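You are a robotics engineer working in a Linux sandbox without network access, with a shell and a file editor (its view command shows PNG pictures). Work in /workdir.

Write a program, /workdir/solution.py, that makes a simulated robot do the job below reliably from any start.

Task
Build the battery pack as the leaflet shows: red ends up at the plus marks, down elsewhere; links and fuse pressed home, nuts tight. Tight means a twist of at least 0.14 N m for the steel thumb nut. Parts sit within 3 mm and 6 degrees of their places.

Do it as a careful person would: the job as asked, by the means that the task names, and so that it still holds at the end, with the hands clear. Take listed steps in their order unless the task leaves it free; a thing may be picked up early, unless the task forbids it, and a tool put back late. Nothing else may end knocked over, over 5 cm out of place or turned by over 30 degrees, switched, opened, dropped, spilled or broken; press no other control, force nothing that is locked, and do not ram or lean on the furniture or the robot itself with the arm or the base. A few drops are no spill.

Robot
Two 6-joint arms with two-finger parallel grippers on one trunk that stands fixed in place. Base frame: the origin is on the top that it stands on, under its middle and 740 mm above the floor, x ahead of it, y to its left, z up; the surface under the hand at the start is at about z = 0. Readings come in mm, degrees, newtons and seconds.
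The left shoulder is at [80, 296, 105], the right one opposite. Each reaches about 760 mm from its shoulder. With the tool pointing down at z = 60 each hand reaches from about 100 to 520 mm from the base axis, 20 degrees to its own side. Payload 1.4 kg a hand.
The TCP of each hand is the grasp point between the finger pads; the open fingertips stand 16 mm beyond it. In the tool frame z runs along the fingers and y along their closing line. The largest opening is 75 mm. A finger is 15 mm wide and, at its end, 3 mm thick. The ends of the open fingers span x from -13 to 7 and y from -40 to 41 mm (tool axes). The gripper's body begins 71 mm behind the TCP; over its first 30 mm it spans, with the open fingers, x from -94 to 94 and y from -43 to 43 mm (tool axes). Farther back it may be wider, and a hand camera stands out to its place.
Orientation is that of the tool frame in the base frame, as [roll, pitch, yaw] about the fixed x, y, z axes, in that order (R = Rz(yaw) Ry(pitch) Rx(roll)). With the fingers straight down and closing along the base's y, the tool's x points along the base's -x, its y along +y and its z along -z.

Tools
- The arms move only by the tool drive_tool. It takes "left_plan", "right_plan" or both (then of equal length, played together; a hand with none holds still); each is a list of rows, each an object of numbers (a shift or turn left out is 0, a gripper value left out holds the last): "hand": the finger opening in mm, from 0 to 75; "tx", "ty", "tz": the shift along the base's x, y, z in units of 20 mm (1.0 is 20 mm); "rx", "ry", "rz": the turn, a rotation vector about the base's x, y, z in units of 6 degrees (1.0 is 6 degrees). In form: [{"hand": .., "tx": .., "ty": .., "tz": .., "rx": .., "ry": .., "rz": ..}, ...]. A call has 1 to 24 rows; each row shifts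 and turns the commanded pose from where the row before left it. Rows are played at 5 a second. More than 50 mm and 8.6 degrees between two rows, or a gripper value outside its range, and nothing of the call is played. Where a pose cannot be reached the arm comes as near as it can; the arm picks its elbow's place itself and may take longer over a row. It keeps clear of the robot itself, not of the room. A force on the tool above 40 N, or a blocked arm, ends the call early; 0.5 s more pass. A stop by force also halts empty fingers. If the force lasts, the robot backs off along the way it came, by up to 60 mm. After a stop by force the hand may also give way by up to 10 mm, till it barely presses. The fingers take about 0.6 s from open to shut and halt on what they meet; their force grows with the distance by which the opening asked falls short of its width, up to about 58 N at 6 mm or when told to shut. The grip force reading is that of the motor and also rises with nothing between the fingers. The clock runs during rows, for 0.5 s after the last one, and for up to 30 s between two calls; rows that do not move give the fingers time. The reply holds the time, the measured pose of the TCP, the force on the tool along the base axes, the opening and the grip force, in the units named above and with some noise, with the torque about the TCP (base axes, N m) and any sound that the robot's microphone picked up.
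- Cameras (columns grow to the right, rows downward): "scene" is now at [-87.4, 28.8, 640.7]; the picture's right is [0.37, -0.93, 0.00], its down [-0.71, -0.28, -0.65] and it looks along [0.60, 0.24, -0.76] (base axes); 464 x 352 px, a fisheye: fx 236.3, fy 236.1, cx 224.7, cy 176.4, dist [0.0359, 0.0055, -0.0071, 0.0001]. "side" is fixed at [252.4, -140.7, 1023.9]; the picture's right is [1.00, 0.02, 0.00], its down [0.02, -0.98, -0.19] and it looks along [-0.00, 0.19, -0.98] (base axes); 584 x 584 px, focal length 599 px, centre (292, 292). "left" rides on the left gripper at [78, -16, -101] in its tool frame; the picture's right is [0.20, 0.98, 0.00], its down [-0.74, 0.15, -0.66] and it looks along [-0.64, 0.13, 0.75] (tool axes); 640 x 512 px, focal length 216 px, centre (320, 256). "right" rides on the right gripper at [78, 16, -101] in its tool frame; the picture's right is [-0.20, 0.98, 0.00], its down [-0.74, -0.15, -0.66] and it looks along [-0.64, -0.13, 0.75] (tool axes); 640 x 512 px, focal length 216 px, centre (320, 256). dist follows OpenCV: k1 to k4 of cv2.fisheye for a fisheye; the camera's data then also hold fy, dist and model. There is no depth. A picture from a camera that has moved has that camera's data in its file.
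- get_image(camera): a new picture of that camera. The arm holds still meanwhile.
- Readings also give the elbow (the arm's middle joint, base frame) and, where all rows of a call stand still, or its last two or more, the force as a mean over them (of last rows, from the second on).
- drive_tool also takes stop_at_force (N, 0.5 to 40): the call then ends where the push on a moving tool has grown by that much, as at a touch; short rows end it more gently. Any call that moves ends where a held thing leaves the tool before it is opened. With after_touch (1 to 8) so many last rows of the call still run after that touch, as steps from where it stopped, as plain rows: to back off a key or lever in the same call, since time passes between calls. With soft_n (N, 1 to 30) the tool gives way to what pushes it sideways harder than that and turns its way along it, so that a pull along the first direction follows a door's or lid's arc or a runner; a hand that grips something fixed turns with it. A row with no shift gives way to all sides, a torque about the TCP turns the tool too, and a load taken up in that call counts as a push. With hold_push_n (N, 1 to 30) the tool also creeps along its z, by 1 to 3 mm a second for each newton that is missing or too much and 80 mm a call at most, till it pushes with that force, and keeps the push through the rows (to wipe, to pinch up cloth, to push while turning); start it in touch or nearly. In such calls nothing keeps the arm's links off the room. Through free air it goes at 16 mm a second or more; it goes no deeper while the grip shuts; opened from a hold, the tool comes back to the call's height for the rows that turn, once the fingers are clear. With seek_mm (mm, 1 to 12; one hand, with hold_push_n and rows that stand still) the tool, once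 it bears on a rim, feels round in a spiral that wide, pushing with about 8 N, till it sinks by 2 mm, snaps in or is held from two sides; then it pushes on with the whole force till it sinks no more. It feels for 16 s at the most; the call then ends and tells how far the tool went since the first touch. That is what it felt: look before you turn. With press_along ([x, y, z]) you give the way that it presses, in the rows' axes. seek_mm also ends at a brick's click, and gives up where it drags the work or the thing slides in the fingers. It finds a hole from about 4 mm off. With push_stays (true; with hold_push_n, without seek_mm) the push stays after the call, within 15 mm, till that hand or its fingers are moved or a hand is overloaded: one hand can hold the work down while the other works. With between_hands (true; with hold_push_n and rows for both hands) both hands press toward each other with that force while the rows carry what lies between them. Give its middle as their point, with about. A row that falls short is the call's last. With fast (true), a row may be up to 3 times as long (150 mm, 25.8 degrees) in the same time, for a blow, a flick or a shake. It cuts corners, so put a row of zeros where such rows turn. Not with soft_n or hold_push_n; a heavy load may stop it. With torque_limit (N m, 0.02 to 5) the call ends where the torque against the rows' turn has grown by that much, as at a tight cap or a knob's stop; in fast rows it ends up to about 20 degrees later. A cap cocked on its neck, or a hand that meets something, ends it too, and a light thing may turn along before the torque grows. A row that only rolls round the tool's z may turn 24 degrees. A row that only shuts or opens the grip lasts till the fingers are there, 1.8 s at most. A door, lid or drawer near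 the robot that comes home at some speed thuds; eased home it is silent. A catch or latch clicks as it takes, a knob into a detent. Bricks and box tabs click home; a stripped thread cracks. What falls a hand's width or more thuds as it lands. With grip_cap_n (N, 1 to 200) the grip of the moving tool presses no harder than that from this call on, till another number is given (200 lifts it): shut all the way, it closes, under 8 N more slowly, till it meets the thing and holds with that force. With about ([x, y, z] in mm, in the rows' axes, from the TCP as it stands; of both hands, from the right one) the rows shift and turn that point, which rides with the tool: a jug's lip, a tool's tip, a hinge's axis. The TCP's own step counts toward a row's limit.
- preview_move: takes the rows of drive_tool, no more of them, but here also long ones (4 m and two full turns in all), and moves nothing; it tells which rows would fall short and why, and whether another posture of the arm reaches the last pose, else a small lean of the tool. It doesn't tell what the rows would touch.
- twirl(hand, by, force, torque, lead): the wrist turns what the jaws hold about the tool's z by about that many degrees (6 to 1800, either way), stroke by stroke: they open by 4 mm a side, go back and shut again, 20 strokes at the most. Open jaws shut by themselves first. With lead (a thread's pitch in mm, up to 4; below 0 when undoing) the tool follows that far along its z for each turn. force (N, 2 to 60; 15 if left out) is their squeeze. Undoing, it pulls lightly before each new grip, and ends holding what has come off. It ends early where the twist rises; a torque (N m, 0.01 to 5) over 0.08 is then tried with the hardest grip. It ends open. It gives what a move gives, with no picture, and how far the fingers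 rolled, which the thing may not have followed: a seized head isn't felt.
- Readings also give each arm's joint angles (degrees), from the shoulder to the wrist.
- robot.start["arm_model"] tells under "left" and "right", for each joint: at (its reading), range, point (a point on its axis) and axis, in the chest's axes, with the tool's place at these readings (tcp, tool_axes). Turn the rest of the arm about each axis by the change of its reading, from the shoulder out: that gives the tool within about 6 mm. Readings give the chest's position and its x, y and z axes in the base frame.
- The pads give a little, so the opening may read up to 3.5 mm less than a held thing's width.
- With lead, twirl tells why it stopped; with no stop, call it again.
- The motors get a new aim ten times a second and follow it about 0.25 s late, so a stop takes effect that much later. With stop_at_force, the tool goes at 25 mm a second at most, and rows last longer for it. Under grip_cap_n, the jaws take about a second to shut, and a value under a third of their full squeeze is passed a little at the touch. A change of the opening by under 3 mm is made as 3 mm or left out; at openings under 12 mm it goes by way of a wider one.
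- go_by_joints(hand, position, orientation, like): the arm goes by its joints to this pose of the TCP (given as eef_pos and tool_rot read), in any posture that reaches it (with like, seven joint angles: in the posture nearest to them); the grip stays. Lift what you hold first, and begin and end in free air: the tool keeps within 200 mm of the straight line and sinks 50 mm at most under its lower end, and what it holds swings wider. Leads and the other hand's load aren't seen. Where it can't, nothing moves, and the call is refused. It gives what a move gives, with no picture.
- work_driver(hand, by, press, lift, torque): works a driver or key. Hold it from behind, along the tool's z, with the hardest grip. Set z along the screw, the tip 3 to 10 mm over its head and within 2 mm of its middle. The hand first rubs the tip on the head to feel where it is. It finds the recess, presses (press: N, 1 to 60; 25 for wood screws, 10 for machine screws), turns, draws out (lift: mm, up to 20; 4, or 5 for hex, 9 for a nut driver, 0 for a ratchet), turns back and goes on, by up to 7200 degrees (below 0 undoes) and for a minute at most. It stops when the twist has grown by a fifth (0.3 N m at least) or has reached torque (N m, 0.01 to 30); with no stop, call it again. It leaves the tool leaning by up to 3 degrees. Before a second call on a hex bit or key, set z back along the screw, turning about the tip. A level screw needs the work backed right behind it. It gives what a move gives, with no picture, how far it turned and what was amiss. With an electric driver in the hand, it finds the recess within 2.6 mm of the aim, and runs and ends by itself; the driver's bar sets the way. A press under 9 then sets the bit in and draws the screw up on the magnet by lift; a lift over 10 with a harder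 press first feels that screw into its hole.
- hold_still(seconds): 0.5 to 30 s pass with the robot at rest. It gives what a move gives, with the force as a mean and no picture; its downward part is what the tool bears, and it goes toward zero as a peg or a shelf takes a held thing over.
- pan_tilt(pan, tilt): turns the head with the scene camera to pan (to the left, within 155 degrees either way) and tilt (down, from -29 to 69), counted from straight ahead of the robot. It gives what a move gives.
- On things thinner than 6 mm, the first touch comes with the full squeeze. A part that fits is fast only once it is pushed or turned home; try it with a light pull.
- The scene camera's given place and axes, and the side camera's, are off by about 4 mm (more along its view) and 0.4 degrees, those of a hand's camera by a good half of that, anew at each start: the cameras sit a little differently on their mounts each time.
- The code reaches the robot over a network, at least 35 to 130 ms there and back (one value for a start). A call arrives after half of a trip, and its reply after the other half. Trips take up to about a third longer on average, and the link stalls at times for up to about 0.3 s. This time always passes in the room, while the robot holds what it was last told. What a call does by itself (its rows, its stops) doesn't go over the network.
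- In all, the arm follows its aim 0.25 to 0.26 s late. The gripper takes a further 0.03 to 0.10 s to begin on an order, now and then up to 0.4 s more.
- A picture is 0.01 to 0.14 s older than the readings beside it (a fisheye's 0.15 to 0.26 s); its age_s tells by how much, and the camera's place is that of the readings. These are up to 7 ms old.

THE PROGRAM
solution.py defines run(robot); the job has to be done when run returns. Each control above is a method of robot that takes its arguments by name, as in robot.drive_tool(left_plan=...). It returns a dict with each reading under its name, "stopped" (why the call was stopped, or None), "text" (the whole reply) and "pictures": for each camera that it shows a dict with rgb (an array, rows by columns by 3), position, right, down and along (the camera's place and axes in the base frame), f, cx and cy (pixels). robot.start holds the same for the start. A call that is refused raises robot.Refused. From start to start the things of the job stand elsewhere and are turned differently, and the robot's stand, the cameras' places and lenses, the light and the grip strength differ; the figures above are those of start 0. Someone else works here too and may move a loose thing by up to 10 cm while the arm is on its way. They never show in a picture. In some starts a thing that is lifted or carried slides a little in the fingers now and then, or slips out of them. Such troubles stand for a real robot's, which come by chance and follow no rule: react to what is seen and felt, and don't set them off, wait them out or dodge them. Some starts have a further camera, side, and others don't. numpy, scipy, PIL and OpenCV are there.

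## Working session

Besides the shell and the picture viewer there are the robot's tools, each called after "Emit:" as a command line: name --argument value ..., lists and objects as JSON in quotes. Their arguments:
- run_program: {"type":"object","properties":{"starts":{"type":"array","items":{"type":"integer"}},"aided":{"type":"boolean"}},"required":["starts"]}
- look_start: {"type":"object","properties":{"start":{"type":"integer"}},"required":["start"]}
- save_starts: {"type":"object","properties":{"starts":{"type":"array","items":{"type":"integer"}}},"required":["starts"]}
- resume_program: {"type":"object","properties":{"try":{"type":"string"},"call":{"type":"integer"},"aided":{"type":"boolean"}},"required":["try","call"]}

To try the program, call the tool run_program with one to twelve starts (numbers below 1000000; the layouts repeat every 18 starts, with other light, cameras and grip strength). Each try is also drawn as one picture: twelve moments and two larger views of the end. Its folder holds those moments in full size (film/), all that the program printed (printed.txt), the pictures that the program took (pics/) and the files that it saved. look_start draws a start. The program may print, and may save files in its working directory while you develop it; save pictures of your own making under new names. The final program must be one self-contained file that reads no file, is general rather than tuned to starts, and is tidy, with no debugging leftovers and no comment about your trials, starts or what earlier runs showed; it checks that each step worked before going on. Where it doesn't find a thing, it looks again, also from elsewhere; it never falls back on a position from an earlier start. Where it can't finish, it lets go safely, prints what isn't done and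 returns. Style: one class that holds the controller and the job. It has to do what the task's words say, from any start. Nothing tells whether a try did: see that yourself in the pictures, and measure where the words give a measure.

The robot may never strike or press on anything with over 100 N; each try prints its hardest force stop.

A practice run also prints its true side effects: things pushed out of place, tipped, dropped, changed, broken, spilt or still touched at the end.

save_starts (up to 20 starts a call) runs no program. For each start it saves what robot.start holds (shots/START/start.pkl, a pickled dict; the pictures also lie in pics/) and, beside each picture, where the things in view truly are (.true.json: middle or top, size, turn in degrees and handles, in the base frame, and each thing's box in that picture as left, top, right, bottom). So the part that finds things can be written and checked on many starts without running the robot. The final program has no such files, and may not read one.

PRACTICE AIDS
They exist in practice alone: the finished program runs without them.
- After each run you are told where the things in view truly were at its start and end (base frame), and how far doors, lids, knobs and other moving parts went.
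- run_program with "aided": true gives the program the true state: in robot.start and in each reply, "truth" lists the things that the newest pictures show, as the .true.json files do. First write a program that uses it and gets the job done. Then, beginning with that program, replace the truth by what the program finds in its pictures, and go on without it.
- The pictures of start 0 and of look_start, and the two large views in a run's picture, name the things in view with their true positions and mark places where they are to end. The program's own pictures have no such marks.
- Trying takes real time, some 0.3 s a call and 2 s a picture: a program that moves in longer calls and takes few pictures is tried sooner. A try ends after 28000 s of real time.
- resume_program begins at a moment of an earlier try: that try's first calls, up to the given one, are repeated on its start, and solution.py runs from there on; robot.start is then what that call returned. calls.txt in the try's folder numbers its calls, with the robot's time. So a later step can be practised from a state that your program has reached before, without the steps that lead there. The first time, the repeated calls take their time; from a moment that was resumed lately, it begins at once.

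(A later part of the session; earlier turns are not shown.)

Emit:
run_program --starts '[37,38,39,40,42,43,44,14]' --aided true

```text
start 37: the program ran to its end; ended at 1593 s after 1148 calls; force stops 0; side effects: pack fuse is still touched; picture: runs/023_start37/film.png
truly, at the start (base frame, mm): light blue lithium cell middle [274.0, 126.0, 43.0], turned 48.0 degrees; light blue lithium cell middle [416.0, 225.0, 33.0], turned 57.0 degrees; light blue lithium cell middle [244.0, 277.0, 33.0], turned 98.0 degrees; light blue lithium cell middle [235.0, 143.0, 43.0], turned -4.0 degrees; light blue lithium cell middle [308.0, 217.0, 43.0], turned -90.0 degrees; light blue lithium cell middle [421.0, 112.0, 33.0], turned -39.0 degrees; light blue lithium cell middle [382.0, 131.0, 43.0], turned 67.0 degrees; light blue lithium cell middle [364.0, 95.0, 43.0], turned -178.0 degrees; white cell holder middle [203.0, -10.0, 22.0], turned -90.0 degrees; black spacer middle [364.0, -185.0, 17.0], turned -90.0 degrees; black spacer middle [327.0, -210.0, 17.0], turned -135.0 degrees; protection board middle [375.0, -10.0, 25.0], turned -90.0 degrees; orange link middle [155.0, -148.0, 13.0], turned -180.0 degrees; orange link middle [338.0, -300.0, 12.0], turned -110.0 degrees; orange link middle [276.0, -323.0, 7.0], turned -56.0 degrees; orange link middle [145.0, -258.0, 12.0], turned -177.0 degrees
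truly, at the end (base frame, mm): light blue lithium cell middle [276.0, 33.0, 50.0], turned 18.0 degrees; light blue lithium cell middle [312.0, 33.0, 50.0], turned 61.0 degrees; light blue lithium cell middle [276.0, 5.0, 50.0], turned 52.0 degrees; light blue lithium cell middle [312.0, -51.0, 50.0], turned -34.0 degrees; light blue lithium cell middle [276.0, -51.0, 50.0], turned -31.0 degrees; light blue lithium cell middle [313.0, -23.0, 50.0], turned 126.0 degrees; light blue lithium cell middle [312.0, 5.0, 50.0], turned 52.0 degrees; light blue lithium cell middle [276.0, -23.0, 50.0], turned 152.0 degrees; white cell holder middle [294.0, -9.0, 78.0], turned -90.0 degrees; black spacer middle [294.0, 63.0, 89.0], turned -43.0 degrees; black spacer middle [295.0, -81.0, 89.0], turned -105.0 degrees; protection board middle [294.0, -9.0, 103.0], turned -90.0 degrees; orange link middle [294.0, -23.0, 84.0], turned 91.0 degrees; orange link middle [294.0, 5.0, 84.0], turned -90.0 degrees; orange link middle [294.0, 33.0, 84.0], turned -90.0 degrees; orange link middle [295.0, -51.0, 84.0], turned -90.0 degrees
calls 1148 pics 319 sim 1593 cpu 214 wait 3043

start 38: the program ran to its end; ended at 1552 s after 1111 calls; force stops 0; side effects: pack nut1 is still touched; picture: runs/023_start38/film.png
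truly, at the start (base frame, mm): light blue lithium cell middle [157.0, 216.0, 33.0], turned -172.0 degrees; light blue lithium cell middle [324.0, 229.0, 33.0], turned -121.0 degrees; light blue lithium cell middle [168.0, 168.0, 43.0], turned 29.0 degrees; light blue lithium cell middle [174.0, 82.0, 43.0], turned 89.0 degrees; light blue lithium cell middle [431.0, 139.0, 33.0], turned -92.0 degrees; light blue lithium cell middle [321.0, 72.0, 43.0], turned 80.0 degrees; light blue lithium cell middle [388.0, 151.0, 43.0], turned 17.0 degrees; light blue lithium cell middle [428.0, 102.0, 33.0], turned -71.0 degrees; white cell holder middle [203.0, -60.0, 22.0], turned -90.0 degrees; black spacer middle [433.0, -19.0, 7.0], turned -38.0 degrees; black spacer middle [366.0, 50.0, 17.0], turned -167.0 degrees; protection board middle [375.0, -60.0, 25.0], turned -90.0 degrees; orange link middle [66.0, -164.0, 7.0], turned 28.0 degrees; orange link middle [334.0, -383.0, 7.0], turned 177.0 degrees; orange link middle [239.0, -188.0, 17.0], turned -24.0 degrees; orange link middle [152.0, -365.0, 7.0], turned 112.0 degrees
truly, at the end (base frame, mm): light blue lithium cell middle [313.0, -18.0, 50.0], turned -113.0 degrees; light blue lithium cell middle [278.0, -103.0, 50.0], turned -179.0 degrees; light blue lithium cell middle [314.0, -103.0, 50.0], turned -16.0 degrees; light blue lithium cell middle [277.0, -75.0, 50.0], turned 59.0 degrees; light blue lithium cell middle [314.0, -74.0, 50.0], turned 150.0 degrees; light blue lithium cell middle [313.0, -46.0, 50.0], turned 65.0 degrees; light blue lithium cell middle [277.0, -19.0, 50.0], turned -41.0 degrees; light blue lithium cell middle [277.0, -47.0, 50.0], turned 102.0 degrees; white cell holder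 middle [295.0, -60.0, 78.0], turned -90.0 degrees; black spacer middle [296.0, -133.0, 89.0], turned -61.0 degrees; black spacer middle [295.0, 11.0, 89.0], turned -170.0 degrees; protection board middle [295.0, -60.0, 103.0], turned -90.0 degrees; orange link middle [296.0, -102.0, 84.0], turned -88.0 degrees; orange link middle [295.0, -18.0, 84.0], turned -90.0 degrees; orange link middle [296.0, -74.0, 84.0], turned -90.0 degrees; steel thumb nut middle [296.0, -133.0, 105.0], turned 151.0 degrees
CRASH  return m
                                                                                                                                                                                                                 ^^^^^^^^^^
AttributeError: 'types.SimpleNamespace' object has no attribute 'off'

calls 1111 pics 306 sim 1551 cpu 151 wait 2421

start 39: the program ran to its end; ended at 720 s after 553 calls; force stops 0; side effects: pack link3 is still touched; picture: runs/023_start39/film.png
truly, at the start (base frame, mm): light blue lithium cell middle [224.0, 8.0, 43.0], turned -4.0 degrees; light blue lithium cell middle [312.0, 23.0, 43.0], turned 38.0 degrees; light blue lithium cell middle [222.0, 91.0, 43.0], turned -134.0 degrees; light blue lithium cell middle [241.0, -27.0, 43.0], turned 45.0 degrees; light blue lithium cell middle [358.0, 67.0, 43.0], turned -90.0 degrees; light blue lithium cell middle [333.0, -46.0, 43.0], turned 89.0 degrees; light blue lithium cell middle [367.0, -40.0, 43.0], turned 41.0 degrees; light blue lithium cell middle [443.0, 2.0, 43.0], turned -172.0 degrees; white cell holder middle [253.0, -160.0, 22.0], turned -90.0 degrees; black spacer middle [468.0, -295.0, 7.0], turned -77.0 degrees; black spacer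 middle [387.0, -373.0, 17.0], turned 79.0 degrees; protection board middle [460.0, -117.0, 16.0], turned -89.0 degrees; orange link middle [287.0, -299.0, 17.0], turned -51.0 degrees; orange link middle [338.0, -440.0, 7.0], turned -93.0 degrees; orange link middle [149.0, -334.0, 7.0], turned 148.0 degrees; orange link middle [217.0, -532.0, 7.0], turned -130.0 degrees
truly, at the end (base frame, mm): light blue lithium cell middle [327.0, -118.0, 50.0], turned -17.0 degrees; light blue lithium cell middle [364.0, -118.0, 50.0], turned -37.0 degrees; light blue lithium cell middle [327.0, -202.0, 50.0], turned -137.0 degrees; light blue lithium cell middle [327.0, -174.0, 50.0], turned 31.0 degrees; light blue lithium cell middle [327.0, -146.0, 50.0], turned 0.0 degrees; light blue lithium cell middle [364.0, -146.0, 50.0], turned 104.0 degrees; light blue lithium cell middle [363.0, -202.0, 50.0], turned 26.0 degrees; light blue lithium cell middle [364.0, -174.0, 50.0], turned -114.0 degrees; white cell holder middle [345.0, -160.0, 78.0], turned -90.0 degrees; black spacer middle [468.0, -295.0, 7.0], turned -77.0 degrees; black spacer middle [387.0, -373.0, 17.0], turned 79.0 degrees; protection board middle [462.0, -117.0, 15.0], turned -91.0 degrees; orange link middle [287.0, -299.0, 17.0], turned -50.0 degrees; orange link middle [338.0, -440.0, 7.0], turned -93.0 degrees; orange link middle [149.0, -334.0, 7.0], turned 148.0 degrees; orange link middle [218.0, -532.0, 38.0], turned -34.0 degrees
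CRASH  return m
                                                                                                                                                                                                                 ^^^^^^^^^^
AttributeError: 'types.SimpleNamespace' object has no attribute 'off'

calls 553 pics 167 sim 720 cpu 91 wait 836

start 40: the program ran to its end; ended at 1498 s after 1151 calls; force stops 0; side effects: pack nut1 is still touched; picture: runs/023_start40/film.png
truly, at the start (base frame, mm): light blue lithium cell middle [227.0, 229.0, 43.0], turned 35.0 degrees; light blue lithium cell middle [175.0, 186.0, 9.0], turned -90.0 degrees; light blue lithium cell middle [201.0, 297.0, 9.0], turned 23.0 degrees; light blue lithium cell middle [358.0, 255.0, 43.0], turned 172.0 degrees; light blue lithium cell middle [469.0, 177.0, 33.0], turned -169.0 degrees; light blue lithium cell middle [427.0, 123.0, 43.0], turned -159.0 degrees; light blue lithium cell middle [448.0, -123.0, 43.0], turned -46.0 degrees; light blue lithium cell middle [478.0, 124.0, 33.0], turned 174.0 degrees; white cell holder middle [253.0, -10.0, 22.0], turned -90.0 degrees; black spacer middle [476.0, 34.0, 7.0], turned -177.0 degrees; black spacer middle [453.0, -228.0, 17.0], turned 126.0 degrees; protection board middle [425.0, -10.0, 25.0], turned -90.0 degrees; orange link middle [194.0, -186.0, 12.0], turned 180.0 degrees; orange link middle [343.0, -302.0, 9.0], turned -75.0 degrees; orange link middle [318.0, -205.0, 17.0], turned -174.0 degrees; orange link middle [200.0, -269.0, 12.0], turned 180.0 degrees
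truly, at the end (base frame, mm): light blue lithium cell middle [362.0, -52.0, 50.0], turned -13.0 degrees; light blue lithium cell middle [364.0, 32.0, 50.0], turned -99.0 degrees; light blue lithium cell middle [327.0, 4.0, 50.0], turned 138.0 degrees; light blue lithium cell middle [327.0, -52.0, 50.0], turned 23.0 degrees; light blue lithium cell middle [363.0, 4.0, 50.0], turned 145.0 degrees; light blue lithium cell middle [328.0, 32.0, 50.0], turned -160.0 degrees; light blue lithium cell middle [327.0, -24.0, 50.0], turned -32.0 degrees; light blue lithium cell middle [363.0, -25.0, 50.0], turned -174.0 degrees; white cell holder middle [345.0, -10.0, 78.0], turned -91.0 degrees; black spacer middle [347.0, 62.0, 89.0], turned 165.0 degrees; black spacer middle [344.0, -82.0, 89.0], turned 155.0 degrees; protection board middle [346.0, -10.0, 103.0], turned -91.0 degrees; orange link middle [345.0, -24.0, 84.0], turned 89.0 degrees; orange link middle [344.0, -52.0, 84.0], turned -92.0 degrees; orange link middle [346.0, 32.0, 84.0], turned -91.0 degrees; orange link middle [345.0, 4.0, 84.0], turned 89.0 degrees
CRASH  return m
                                                                                                                                                                                                                 ^^^^^^^^^^
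AttributeError: 'types.SimpleNamespace' object has no attribute 'off'

calls 1151 pics 313 sim 1498 cpu 138 wait 2448

start 42: the program ran to its end; ended at 836 s after 710 calls; force stops 0; side effects: pack link3 is still touched; picture: runs/023_start42/film.png
truly, at the start (base frame, mm): light blue lithium cell middle [262.0, 54.0, 43.0], turned 93.0 degrees; light blue lithium cell middle [232.0, 184.0, 43.0], turned 123.0 degrees; light blue lithium cell middle [346.0, 251.0, 9.0], turned 180.0 degrees; light blue lithium cell middle [173.0, 114.0, 9.0], turned 90.0 degrees; light blue lithium cell middle [445.0, 104.0, 43.0], turned -55.0 degrees; light blue lithium cell middle [454.0, 158.0, 43.0], turned 21.0 degrees; light blue lithium cell middle [357.0, 167.0, 43.0], turned -177.0 degrees; light blue lithium cell middle [494.0, 53.0, 9.0], turned 92.0 degrees; white cell holder middle [253.0, -60.0, 22.0], turned -90.0 degrees; black spacer middle [378.0, -263.0, 17.0], turned 114.0 degrees; black spacer middle [345.0, -257.0, 17.0], turned 88.0 degrees; protection board middle [465.0, -138.0, 14.0], turned -94.0 degrees; orange link middle [354.0, -323.0, 17.0], turned -86.0 degrees; orange link middle [225.0, -197.0, 17.0], turned 172.0 degrees; orange link middle [283.0, -182.0, 17.0], turned -94.0 degrees; orange link middle [169.0, -331.0, 7.0], turned 13.0 degrees
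truly, at the end (base frame, mm): light blue lithium cell middle [327.0, -74.0, 50.0], turned 78.0 degrees; light blue lithium cell middle [363.0, -102.0, 50.0], turned 95.0 degrees; light blue lithium cell middle [327.0, -102.0, 50.0], turned -79.0 degrees; light blue lithium cell middle [363.0, -18.0, 50.0], turned 117.0 degrees; light blue lithium cell middle [363.0, -46.0, 50.0], turned -73.0 degrees; light blue lithium cell middle [327.0, -46.0, 50.0], turned 70.0 degrees; light blue lithium cell middle [327.0, -18.0, 50.0], turned -177.0 degrees; light blue lithium cell middle [363.0, -74.0, 50.0], turned 12.0 degrees; white cell holder middle [345.0, -59.0, 78.0], turned -90.0 degrees; black spacer middle [378.0, -263.0, 17.0], turned 114.0 degrees; black spacer middle [345.0, -257.0, 17.0], turned 88.0 degrees; protection board middle [465.0, -138.0, 14.0], turned -94.0 degrees; orange link middle [345.0, -17.0, 84.0], turned -90.0 degrees; orange link middle [345.0, -101.0, 84.0], turned 90.0 degrees; orange link middle [283.0, -182.0, 17.0], turned -94.0 degrees; orange link middle [169.0, -333.0, 37.0], turned 104.0 degrees
CRASH  return m
                                                                                                                                                                                                                 ^^^^^^^^^^
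AttributeError: 'types.SimpleNamespace' object has no attribute 'off'

calls 710 pics 200 sim 836 cpu 102 wait 1009

start 43: the program ran to its end; ended at 5 s after 3 calls; force stops 0; side effects: none; picture: runs/023_start43/film.png
truly, at the start (base frame, mm): light blue lithium cell middle [286.0, 180.0, 33.0], turned -74.0 degrees; light blue lithium cell middle [266.0, 10.0, 43.0], turned 2.0 degrees; light blue lithium cell middle [172.0, 28.0, 43.0], turned -132.0 degrees; light blue lithium cell middle [222.0, 15.0, 43.0], turned -90.0 degrees; light blue lithium cell middle [308.0, 117.0, 43.0], turned -90.0 degrees; light blue lithium cell middle [400.0, 120.0, 43.0], turned 99.0 degrees; light blue lithium cell middle [396.0, 35.0, 43.0], turned -169.0 degrees; light blue lithium cell middle [310.0, 39.0, 43.0], turned -10.0 degrees; white cell holder middle [203.0, -110.0, 22.0], turned -90.0 degrees; black spacer middle [417.0, -310.0, 7.0], turned -151.0 degrees; black spacer middle [426.0, -125.0, 7.0], turned 38.0 degrees; protection board middle [375.0, -110.0, 25.0], turned -90.0 degrees; orange link middle [333.0, -353.0, 17.0], turned 22.0 degrees; orange link middle [238.0, -303.0, 17.0], turned -95.0 degrees; orange link middle [271.0, -429.0, 7.0], turned 168.0 degrees; orange link middle [178.0, -400.0, 7.0], turned -86.0 degrees
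truly, at the end (base frame, mm): light blue lithium cell middle [286.0, 180.0, 33.0], turned -74.0 degrees; light blue lithium cell middle [266.0, 10.0, 43.0], turned 2.0 degrees; light blue lithium cell middle [172.0, 28.0, 43.0], turned -132.0 degrees; light blue lithium cell middle [222.0, 15.0, 43.0], turned -90.0 degrees; light blue lithium cell middle [308.0, 117.0, 43.0], turned -90.0 degrees; light blue lithium cell middle [400.0, 120.0, 43.0], turned 99.0 degrees; light blue lithium cell middle [396.0, 35.0, 43.0], turned -169.0 degrees; light blue lithium cell middle [310.0, 39.0, 43.0], turned -10.0 degrees; white cell holder middle [203.0, -110.0, 22.0], turned -90.0 degrees; black spacer middle [417.0, -310.0, 7.0], turned -151.0 degrees; black spacer middle [426.0, -125.0, 7.0], turned 38.0 degrees; protection board middle [375.0, -110.0, 25.0], turned -90.0 degrees; orange link middle [333.0, -353.0, 17.0], turned 22.0 degrees; orange link middle [238.0, -303.0, 17.0], turned -95.0 degrees; orange link middle [271.0, -429.0, 7.0], turned 168.0 degrees; orange link middle [178.0, -400.0, 7.0], turned -86.0 degrees
CRASH   File "solution.py", line 1627, in travel
    stops = [arm.q] + self.route(hand, goal, widest)
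                      ~~~~~~~~~~^^^^^^^^^^^^^^^^^^^^
  File "solution.py", line 1618, in route
    raise Setback("no clear way for the %s hand" % hand)
<run_path>.Setback: no clear way for the right hand

calls 3 pics 1 sim 5 cpu 2 wait 4

start 44: the program ran to its end; ended at 498 s after 390 calls; force stops 0; side effects: pack cell3 is still touched; picture: runs/023_start44/film.png
truly, at the start (base frame, mm): light blue lithium cell middle [213.0, 421.0, 33.0], turned 126.0 degrees; light blue lithium cell middle [254.0, 397.0, 43.0], turned -60.0 degrees; light blue lithium cell middle [298.0, 454.0, 9.0], turned -1.0 degrees; light blue lithium cell middle [372.0, 402.0, 43.0], turned -137.0 degrees; light blue lithium cell middle [407.0, 290.0, 43.0], turned 2.0 degrees; light blue lithium cell middle [448.0, 308.0, 43.0], turned 157.0 degrees; light blue lithium cell middle [342.0, 276.0, 43.0], turned 173.0 degrees; light blue lithium cell middle [476.0, 231.0, 33.0], turned -107.0 degrees; white cell holder middle [253.0, 140.0, 22.0], turned -90.0 degrees; black spacer middle [387.0, -70.0, 17.0], turned -176.0 degrees; black spacer middle [464.0, -85.0, 6.0], turned -89.0 degrees; protection board middle [425.0, 140.0, 25.0], turned -90.0 degrees; orange link middle [295.0, -45.0, 17.0], turned -60.0 degrees; orange link middle [314.0, -143.0, 7.0], turned -101.0 degrees; orange link middle [136.0, -64.0, 7.0], turned 112.0 degrees; orange link middle [177.0, -148.0, 7.0], turned 151.0 degrees
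truly, at the end (base frame, mm): light blue lithium cell middle [327.0, 182.0, 50.0], turned 36.0 degrees; light blue lithium cell middle [327.0, 98.0, 50.0], turned -149.0 degrees; light blue lithium cell middle [327.0, 155.0, 50.0], turned 169.0 degrees; light blue lithium cell middle [373.0, 402.0, 72.0], turned -137.0 degrees; light blue lithium cell middle [363.0, 154.0, 50.0], turned -28.0 degrees; light blue lithium cell middle [363.0, 98.0, 50.0], turned 127.0 degrees; light blue lithium cell middle [327.0, 126.0, 50.0], turned 143.0 degrees; light blue lithium cell middle [363.0, 127.0, 50.0], turned 168.0 degrees; white cell holder middle [253.0, 140.0, 22.0], turned -90.0 degrees; black spacer middle [387.0, -70.0, 17.0], turned -176.0 degrees; black spacer middle [464.0, -85.0, 6.0], turned -89.0 degrees; protection board middle [425.0, 140.0, 25.0], turned -90.0 degrees; orange link middle [295.0, -45.0, 17.0], turned -61.0 degrees; orange link middle [314.0, -143.0, 7.0], turned -101.0 degrees; orange link middle [136.0, -64.0, 7.0], turned 112.0 degrees; orange link middle [177.0, -148.0, 7.0], turned 151.0 degrees
CRASH  return m
                                                                                                                                                                                                                 ^^^^^^^^^^
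AttributeError: 'types.SimpleNamespace' object has no attribute 'off'

calls 390 pics 122 sim 498 cpu 88 wait 561

start 14: the program ran to its end; ended at 866 s after 599 calls; force stops 0; side effects: none; picture: runs/023_start14/film.png
truly, at the start (base frame, mm): light blue lithium cell middle [220.0, 320.0, 43.0], turned 168.0 degrees; light blue lithium cell middle [349.0, 455.0, 9.0], turned -180.0 degrees; light blue lithium cell middle [443.0, 383.0, 43.0], turned -177.0 degrees; light blue lithium cell middle [370.0, 266.0, 43.0], turned 68.0 degrees; light blue lithium cell middle [478.0, 94.0, 33.0], turned 79.0 degrees; light blue lithium cell middle [470.0, 230.0, 33.0], turned 28.0 degrees; light blue lithium cell middle [487.0, 278.0, 15.0], turned 97.0 degrees; white cell holder middle [253.0, 140.0, 22.0], turned -90.0 degrees; black spacer middle [340.0, -23.0, 17.0], turned 127.0 degrees; black spacer middle [333.0, 284.0, 17.0], turned 0.0 degrees; protection board middle [425.0, 140.0, 25.0], turned -90.0 degrees; orange link middle [158.0, 40.0, 7.0], turned -144.0 degrees; orange link middle [393.0, -116.0, 17.0], turned 84.0 degrees; orange link middle [206.0, -62.0, 14.0], turned -180.0 degrees; orange link middle [92.0, -95.0, 7.0], turned 179.0 degrees; steel thumb nut middle [420.0, 3.0, 17.0], turned 167.0 degrees
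truly, at the end (base frame, mm): light blue lithium cell middle [327.0, 182.0, 50.0], turned 93.0 degrees; light blue lithium cell middle [363.0, 126.0, 50.0], turned -87.0 degrees; light blue lithium cell middle [363.0, 98.0, 50.0], turned -12.0 degrees; light blue lithium cell middle [327.0, 98.0, 50.0], turned 128.0 degrees; light blue lithium cell middle [327.0, 126.0, 50.0], turned 38.0 degrees; light blue lithium cell middle [327.0, 154.0, 50.0], turned -109.0 degrees; light blue lithium cell middle [363.0, 154.0, 50.0], turned -1.0 degrees; light blue lithium cell middle [482.0, 276.0, 14.0], turned 83.0 degrees; white cell holder middle [253.0, 140.0, 22.0], turned -90.0 degrees; black spacer middle [340.0, -23.0, 17.0], turned 127.0 degrees; black spacer middle [333.0, 284.0, 17.0], turned 0.0 degrees; protection board middle [425.0, 140.0, 25.0], turned -90.0 degrees; orange link middle [158.0, 40.0, 7.0], turned -144.0 degrees; orange link middle [393.0, -116.0, 17.0], turned 84.0 degrees; orange link middle [206.0, -62.0, 14.0], turned -180.0 degrees; orange link middle [92.0, -95.0, 7.0], turned 179.0 degrees
calls 599 pics 208 sim 866 cpu 100 wait 875
```

```bash
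cd /workdir && ls && wc -l src/*.py
```

```text
G.pkl
__pycache__
both.sh
build.py
core.py
dev.py
devjob.py
devlog.py
dry.py
ed.py
ex.py
fi.py
kin.py
lg.sh
lk.py
mix.json
old
pics
reg.pkl
resume.txt
runs
shots
sm.py
solution.py
src
start0
t10.py
t11.py
t12.py
t13.py
t14.py
t15.py
t16.py
t17.py
t18.py
t19.py
t20.py
t21.py
t22.py
t23.py
t24.py
t25.py
t26.py
t27.py
t28.py
t29.py
t30.py
t31.py
t32.py
t33.py
t34.py
t35.py
t36.py
t37.py
t38.py
t8.py
t9.py
tails
util.py
v
   271 src/a_geom.py
   120 src/b2_things.py
   147 src/b_model.py
   384 src/c2_find.py
   342 src/c_vision.py
   168 src/d_grips.py
   226 src/e1_motion.py
   161 src/e2_look.py
   200 src/e3_plan.py
   304 src/e4_handle.py
    92 src/e5_job.py
  2415 total
```

```bash
cd /workdir && cat src/e5_job.py
```

```text
    # ------------------------------------------------------------ the job

    def prepare(self):
        """Finds the fixture, calibrates both hands and finds the parts."""
        self.find_fixture()
        views = self.survey(20)
        for hand in HANDS:
            self.calibrate(hand, views)
        leaflet = leaflet_in(views)
        self.leaflet, self.surveyed = self.leaflet if leaflet is None else leaflet, True
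        self.detect(views, LOOKS)
        self.plus = plus_marks(views, self.scenery() + self.resting())
        self.base = base_shape(self.plus)
        self.stages = self.leaflet_steps()

    def leaflet_steps(self):
        """The steps of the leaflet: a name, a kind of part and the places that it goes to."""
        upright = [shift(x, y, SEAT_FLOOR) for (x, y), plus in zip(SEATS, self.plus) if plus]
        inverted = [shift(x, y, SEAT_FLOOR + 65) @ UPSIDE_DOWN for (x, y), plus in zip(SEATS, self.plus) if not plus]
        stages = [("cells, red end up", "cell", upright), ("cells, red end down", "cell", inverted),
                  ("cell holder", "holder", [shift(z=SHOULDER)]),
                  ("links", "link", [shift(0, y, SHOULDER + 8) for y in ROWS]),
                  ("spacers", "spacer", [shift(0, y, SHOULDER + 8) for y in STUDS]),
                  ("board", "board", [shift(z=SHOULDER + 22)]),
                  ("nuts", "nut", [shift(0, y, SHOULDER + 23.6) for y in STUDS]),
                  ("fuse", "fuse", [shift(0, FUSE_Y, SHOULDER + 31.6) @ spin(z=90)])]
        return [SimpleNamespace(name=name, kind=kind, goals=[SimpleNamespace(frame=frame, part=None, done=False) for frame in frames])
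                for name, kind, frames in stages]

    def advance(self, kind, goals):
        """Makes one move toward filling one of these goals."""
        parts = [part for part in self.parts if part.kind == kind and part.place is None]
        if not parts:
            self.detect(self.survey(20), [kind])
            raise Setback("a %s had to be looked for again" % kind)
        parts = [part for part in parts if part.hand] or parts
        move = self.plan(parts, goals)
        if move is None:
            raise Lost(parts[0], "no way to handle the %s" % kind)
        try:
            move.act(move)
        except Setback:
            self.barred.append(move.tool)
            raise

    def complete(self, stage):
        """Works at a step of the leaflet; returns whether all its parts are in."""
        patience = 6 + 2 * len(stage.goals)
        for _ in range(4 * patience):
            goals = [goal for goal in stage.goals if goal.part is None]
            if not goals or not patience:
                return not goals
            try:
                self.advance(stage.kind, goals)
            except Setback as trouble:
                print("Trying anew: %s." % trouble)
                patience -= 1
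                if isinstance(trouble, Lost) and trouble.part.hand is None:
                    with contextlib.suppress(Setback):
                        self.find_again(trouble.part)
        return False

    def finish(self):
        """Puts down what a hand still holds, takes both hands clear and tells what is not done."""
        for hand, arm in self.arms.items():
            with contextlib.suppress(Setback):
                move = arm.part and self.shedding(arm.part)
                if move:
                    self.put_down(move)
        for hand in HANDS:
            with contextlib.suppress(Setback):
                self.park(hand)
        undone = [stage.name for stage in self.stages or self.leaflet_steps() if not all(goal.done for goal in stage.goals)]
        print("Not done: %s." % "; ".join(undone) if undone else "The battery pack is built.")

    def assemble(self):
        for stage in self.stages:
            if not self.complete(stage):
                break
        self.finish()

    def build(self):
        try:
            self.prepare()
        except Setback as trouble:
            print("Cannot begin: %s." % trouble)
        self.assemble()


def run(robot):
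    PackBuilder(robot).build()
```

```bash
cd /workdir && cat src/e1_motion.py
```

```text
OUT_OF_REACH = "out of reach"


class Setback(Exception):
    """A step did not go as planned; the part is looked for and tried anew."""


class Lost(Setback):
    """A part is not where it was thought to be."""

    def __init__(self, part, reason):
        super().__init__(reason)
        self.part = part


class PackBuilder:
    """Drives both arms, keeps a model of the table and builds the pack."""

    def __init__(self, robot):
        self.robot = robot
        self.random = np.random.default_rng(1)
        self.world, self.snaps = shift(320), 0
        self.arms = {hand: SimpleNamespace(
            flaws=np.zeros(len(FLAW_SPREAD)), flaw_cover=np.diag(FLAW_SPREAD ** 2), sightings=[], nudge=None,
            gains=[], part=None) for hand in HANDS}
        self.note(robot.start)
        for hand, arm in self.arms.items():
            arm.given_mount = inverse(arm.read) @ camera_frame(robot.start["pictures"][hand])
            arm.mount = arm.given_mount
        self.plus = PLUS_LAYOUT
        self.base = base_shape(self.plus)
        self.leaflet = shift(145) @ spin(y=14)
        self.parts, self.stages, self.barred, self.relays, self.surveyed = [], [], [], {}, False

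    # ------------------------------------------------------------ where the arms are

    def note(self, reply):
        """Takes the readings from a reply of the robot."""
        self.reply, self.snaps = reply, self.snaps + ("heard: snap" in reply["text"])
        for hand, arm in self.arms.items():
            rotation = Rotation.from_euler("xyz", reply[hand + "_tool_rot"], degrees=True).as_matrix()
            arm.read, arm.width = pose(reply[hand + "_eef_pos"], rotation), reply[hand + "_width"]
            arm.q = joints_for(hand, arm.read)
        return reply

    def nudge(self, hand, q):
        """What the last picture showed beyond the model of the arm; it fades as the arm moves on."""
        if self.arms[hand].nudge is None:
            return np.eye(4)
        there, miss = self.arms[hand].nudge
        return untwist(miss * np.exp(-np.sum((q - there) ** 2) / 35 ** 2))

    def tool(self, hand):
        """The true pose of the tool in the world."""
        arm = self.arms[hand]
        return inverse(self.world) @ flawed_chain(hand, arm.q, arm.flaws)[0] @ self.nudge(hand, arm.q)

    def postures(self, hand, tools):
        """The joint readings at which the model of the arm has these tool poses."""
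        flaws = self.arms[hand].flaws
        true = joints_for(hand, inverse(foot_flaw(hand, flaws)) @ self.world @ tools @ inverse(untwist(flaws[24:])))
        return true - joint_flaws(hand, true - joint_flaws(hand, true - flaws[:6], flaws), flaws)

    def aimed(self, hand, tool):
        """The joint readings for a tool pose, allowing for what the last picture showed."""
        return self.postures(hand, tool @ inverse(self.nudge(hand, self.postures(hand, tool))))

    def posture(self, hand, tool):
        q = self.aimed(hand, tool)
        if joint_room(q) < -2:
            raise Setback("the %s hand does not reach there" % hand)
        return q

    # ------------------------------------------------------------ what is in the way

    def landmarks(self):
        return [(form, np.eye(4)) for form in [self.base] + FIXTURE]

    def scenery(self):
        fixed = [(form, np.eye(4)) for form in [TABLE] + FITTINGS + ROOM]
        return fixed + [(LEAFLET, self.leaflet), (STAND, inverse(self.world))]

    def resting(self, but=None):
        """The parts that no hand holds."""
        return [(part.form, part.frame) for part in self.parts if part is not but and part.hand is None]

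    def obstacles(self, but=None):
        unseen = [] if self.surveyed else [(shape([box((-300, 200), 420, (0, 78), "mat", edges=False)]), np.eye(4))]
        return self.landmarks() + self.scenery() + self.resting(but) + unseen

    def balls(self, hand, q, width, load=None):
        """Balls that fill the arm at postures (n, 6), with a load of (shape, pose in the tool)."""
        tool, centres, lines = flawed_chain(hand, q, self.arms[hand].flaws)
        local, radii = gripper_balls(hand, round(width))
        if load is not None:
            points = load[0].points[::len(load[0].points) // 60 + 1]
            local, radii = np.vstack([local, apply(load[1], points)]), np.r_[radii, np.full(len(points), 1.5)]
        points = np.concatenate([apply(tool, local), arm_balls(centres, lines)[:, 2:]], 1)
        return apply(inverse(self.world), points), np.r_[radii, ARM_RADII[2:]]

    def load(self, hand):
        part = self.arms[hand].part
        return None if part is None else (part.form, part.in_hand)

    def gaps(self, hand, q, width, bodies):
        """Clearance of the arm with its load, at postures (n, 6), from the bodies and the other arm."""
        other = self.arms[OTHER[hand]]
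        centres, radii = self.balls(hand, q, width, self.load(hand))
        theirs, their_radii = self.balls(OTHER[hand], other.q[None], other.width, self.load(OTHER[hand]))
        gaps = clearance(centres, radii, bodies)
        near = ball_gaps(centres[:, ::6], radii[::6], theirs[0, ::3], their_radii[::3]) < 130
        gaps[near] = np.minimum(gaps[near], ball_gaps(centres[near], radii, theirs[0], their_radii))
        return gaps

    # ------------------------------------------------------------ moving

    def drive(self, hand, rows, **options):
        """Plays rows with one hand; returns why the robot stopped them, if it did."""
        reply = self.note(self.robot.drive_tool(**{hand + "_plan": rows}, **options))
        return reply["stopped"] or (OUT_OF_REACH if OUT_OF_REACH in reply["text"] else None)

    def rows_through(self, hand, postures, pace):
        """Rows that lead through these postures by at most pace mm each."""
        rows, last = [], self.arms[hand].read
        for goal in chain(hand, np.array(postures))[0]:
            step = np.r_[goal[:3, 3] - last[:3, 3], angles(goal[:3, :3] @ last[:3, :3].T)]
            count = int(max(np.linalg.norm(step[:3]) / pace, np.linalg.norm(step[3:]) / min(8, pace / 2))) + 1
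            rows += [dict(zip(("tx", "ty", "tz", "rx", "ry", "rz"), (step / count / np.repeat([20, 6], 3)).tolist()))
                     for _ in range(count)]
            last = goal
        return rows

    def follow(self, hand, postures, pace, width=None, **options):
        rows = self.rows_through(hand, postures, pace)
        if width is not None:
            rows[0]["hand"] = float(width)
        for first in range(0, len(rows), 24):
            stopped = self.drive(hand, rows[first:first + 24], **options)
            if stopped:
                return stopped
        return None

    def steps(self, hand, start, goal, pace):
        """Postures on the straight line of the joints, about pace mm apart."""
        tools = chain(hand, np.linspace(start, goal, 7))[0]
        moves = twist(inverse(tools[:-1]) @ tools[1:])
        length = 6 * max(np.linalg.norm(moves[:, :3], axis=1).max(), 4 * np.linalg.norm(moves[:, 3:], axis=1).max())
        return np.linspace(start, goal, int(length / pace) + 2)[1:]

    def route(self, hand, goal, width):
        """Postures to pass on a way to the goal that keeps clear of everything."""
        start, bodies = self.arms[hand].q, self.obstacles()
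        ends = np.array([start, goal])
        end_gaps, end_places = self.gaps(hand, ends, width, bodies), chain(hand, ends)[0][:, :3, 3]
        least_room = min(1.5, joint_room(ends, width).min() - 0.5)

        def clear(q):
            away = np.linalg.norm(chain(hand, q)[0][:, None, :3, 3] - end_places, axis=2)
            needed = np.minimum(margin, (end_gaps - 1.5 + margin * away / 110).min(1))
            return (self.gaps(hand, q, width, bodies) >= needed) & (joint_room(q, width) >= least_room)

        def length(a, b):
            return np.linalg.norm((a - b) * (1, 1, 0.8, 0.6, 0.6, 0.4), axis=-1)

        def onward(here):
            for k, node in enumerate(nodes):
                yield (length(here, node) + 3, 1.5 * length(node, goal), k or None,
                       lambda node=node: node if clear(self.steps(hand, here, node, 9)).all() else None)

        middle = (start + goal) / 2
        lifts = [(0, -lift, bend * lift, tip * lift, 0, 0) for lift in (7, 15, 28) for bend, tip in ((0, 0), (-0.8, 1))]
        above = [joints_for(hand, moved(chain(hand, ends)[0], height * UP)) for height in (25, 60, 110)]
        for margin in (13, 9, 5):
            if clear(self.steps(hand, start, goal, 9)).all():
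                return [goal]
            scatter = self.random.normal(size=(100, 6)) * (22, 20, 20, 25, 20, 25)
            nodes = np.vstack([q + lifts for q in (start, middle, goal)] + above + [
                PARKED, middle - (0, 20, 10, 0, 0, 0) + scatter[:60], start + scatter[60:80] / 2, goal + scatter[80:] / 2])
            nodes = nodes[joint_room(nodes) > 1]
            nodes = np.vstack([goal, nodes[clear(nodes)]])
            found = cheapest(start, onward, 300)
            if found is not None:
                return found[1]
        raise Setback("no clear way for the %s hand" % hand)

    def travel(self, hand, goal, width=None):
        """Takes the arm through free air to a posture, slowly where that is tight, setting the opening on the way."""
        arm = self.arms[hand]
        if width is None and np.abs(goal - arm.q).max() < 1:
            return
        for stride in (3, 1):
            widest, path = max(arm.width, width or 0), []
            stops = [arm.q] + self.route(hand, goal, widest)
            for start, end in zip(stops, stops[1:]):
                steps = self.steps(hand, start, end, 12)
                tight = self.gaps(hand, steps, widest, self.obstacles()) < 12
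                path += [*steps[tight | (np.arange(len(steps))[::-1] % stride == 0)], end]
            stopped = self.follow(hand, path, 45, width)
            if stopped in (None, OUT_OF_REACH) and np.abs(goal - arm.q).max() < 5:
                return
        raise Setback("the %s hand did not get through: %s" % (hand, stopped))

    def slide(self, hand, tool, pace=10, **options):
        """Moves the tool along a straight line; returns why it was stopped, if it was."""
        start = self.tool(hand)
        count = int(apart(start, tool)[0] / 25) + 1
        path = [self.posture(hand, between(start, tool, (k + 1) / count)) for k in range(count)]
        return self.follow(hand, path, pace, **options)

    def settle(self, hand, tool, across=0.5, along=1.0, point=(0, 0, TIP)):
        """Nudges the tool, against the friction of the joints, till a point of it is this near across and in height."""
        for _ in range(6):
            now = self.tool(hand)
            miss = apply(now, point) - apply(tool, point)
            if np.hypot(*miss[:2]) < across and abs(miss[2]) < along and apart(now, tool)[1] < 0.4 + across / 2:
                return None
            stopped = self.slide(hand, between(now, tool, 1 if np.linalg.norm(miss) > 2.5 else 0.65))
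            if stopped:
                return stopped if apart(self.tool(hand), tool)[0] > 2 * across + 1 else None
        return None

    def park(self, hand):
        if np.abs(self.arms[hand].q - PARKED).max() > 4:
            self.travel(hand, PARKED)
```

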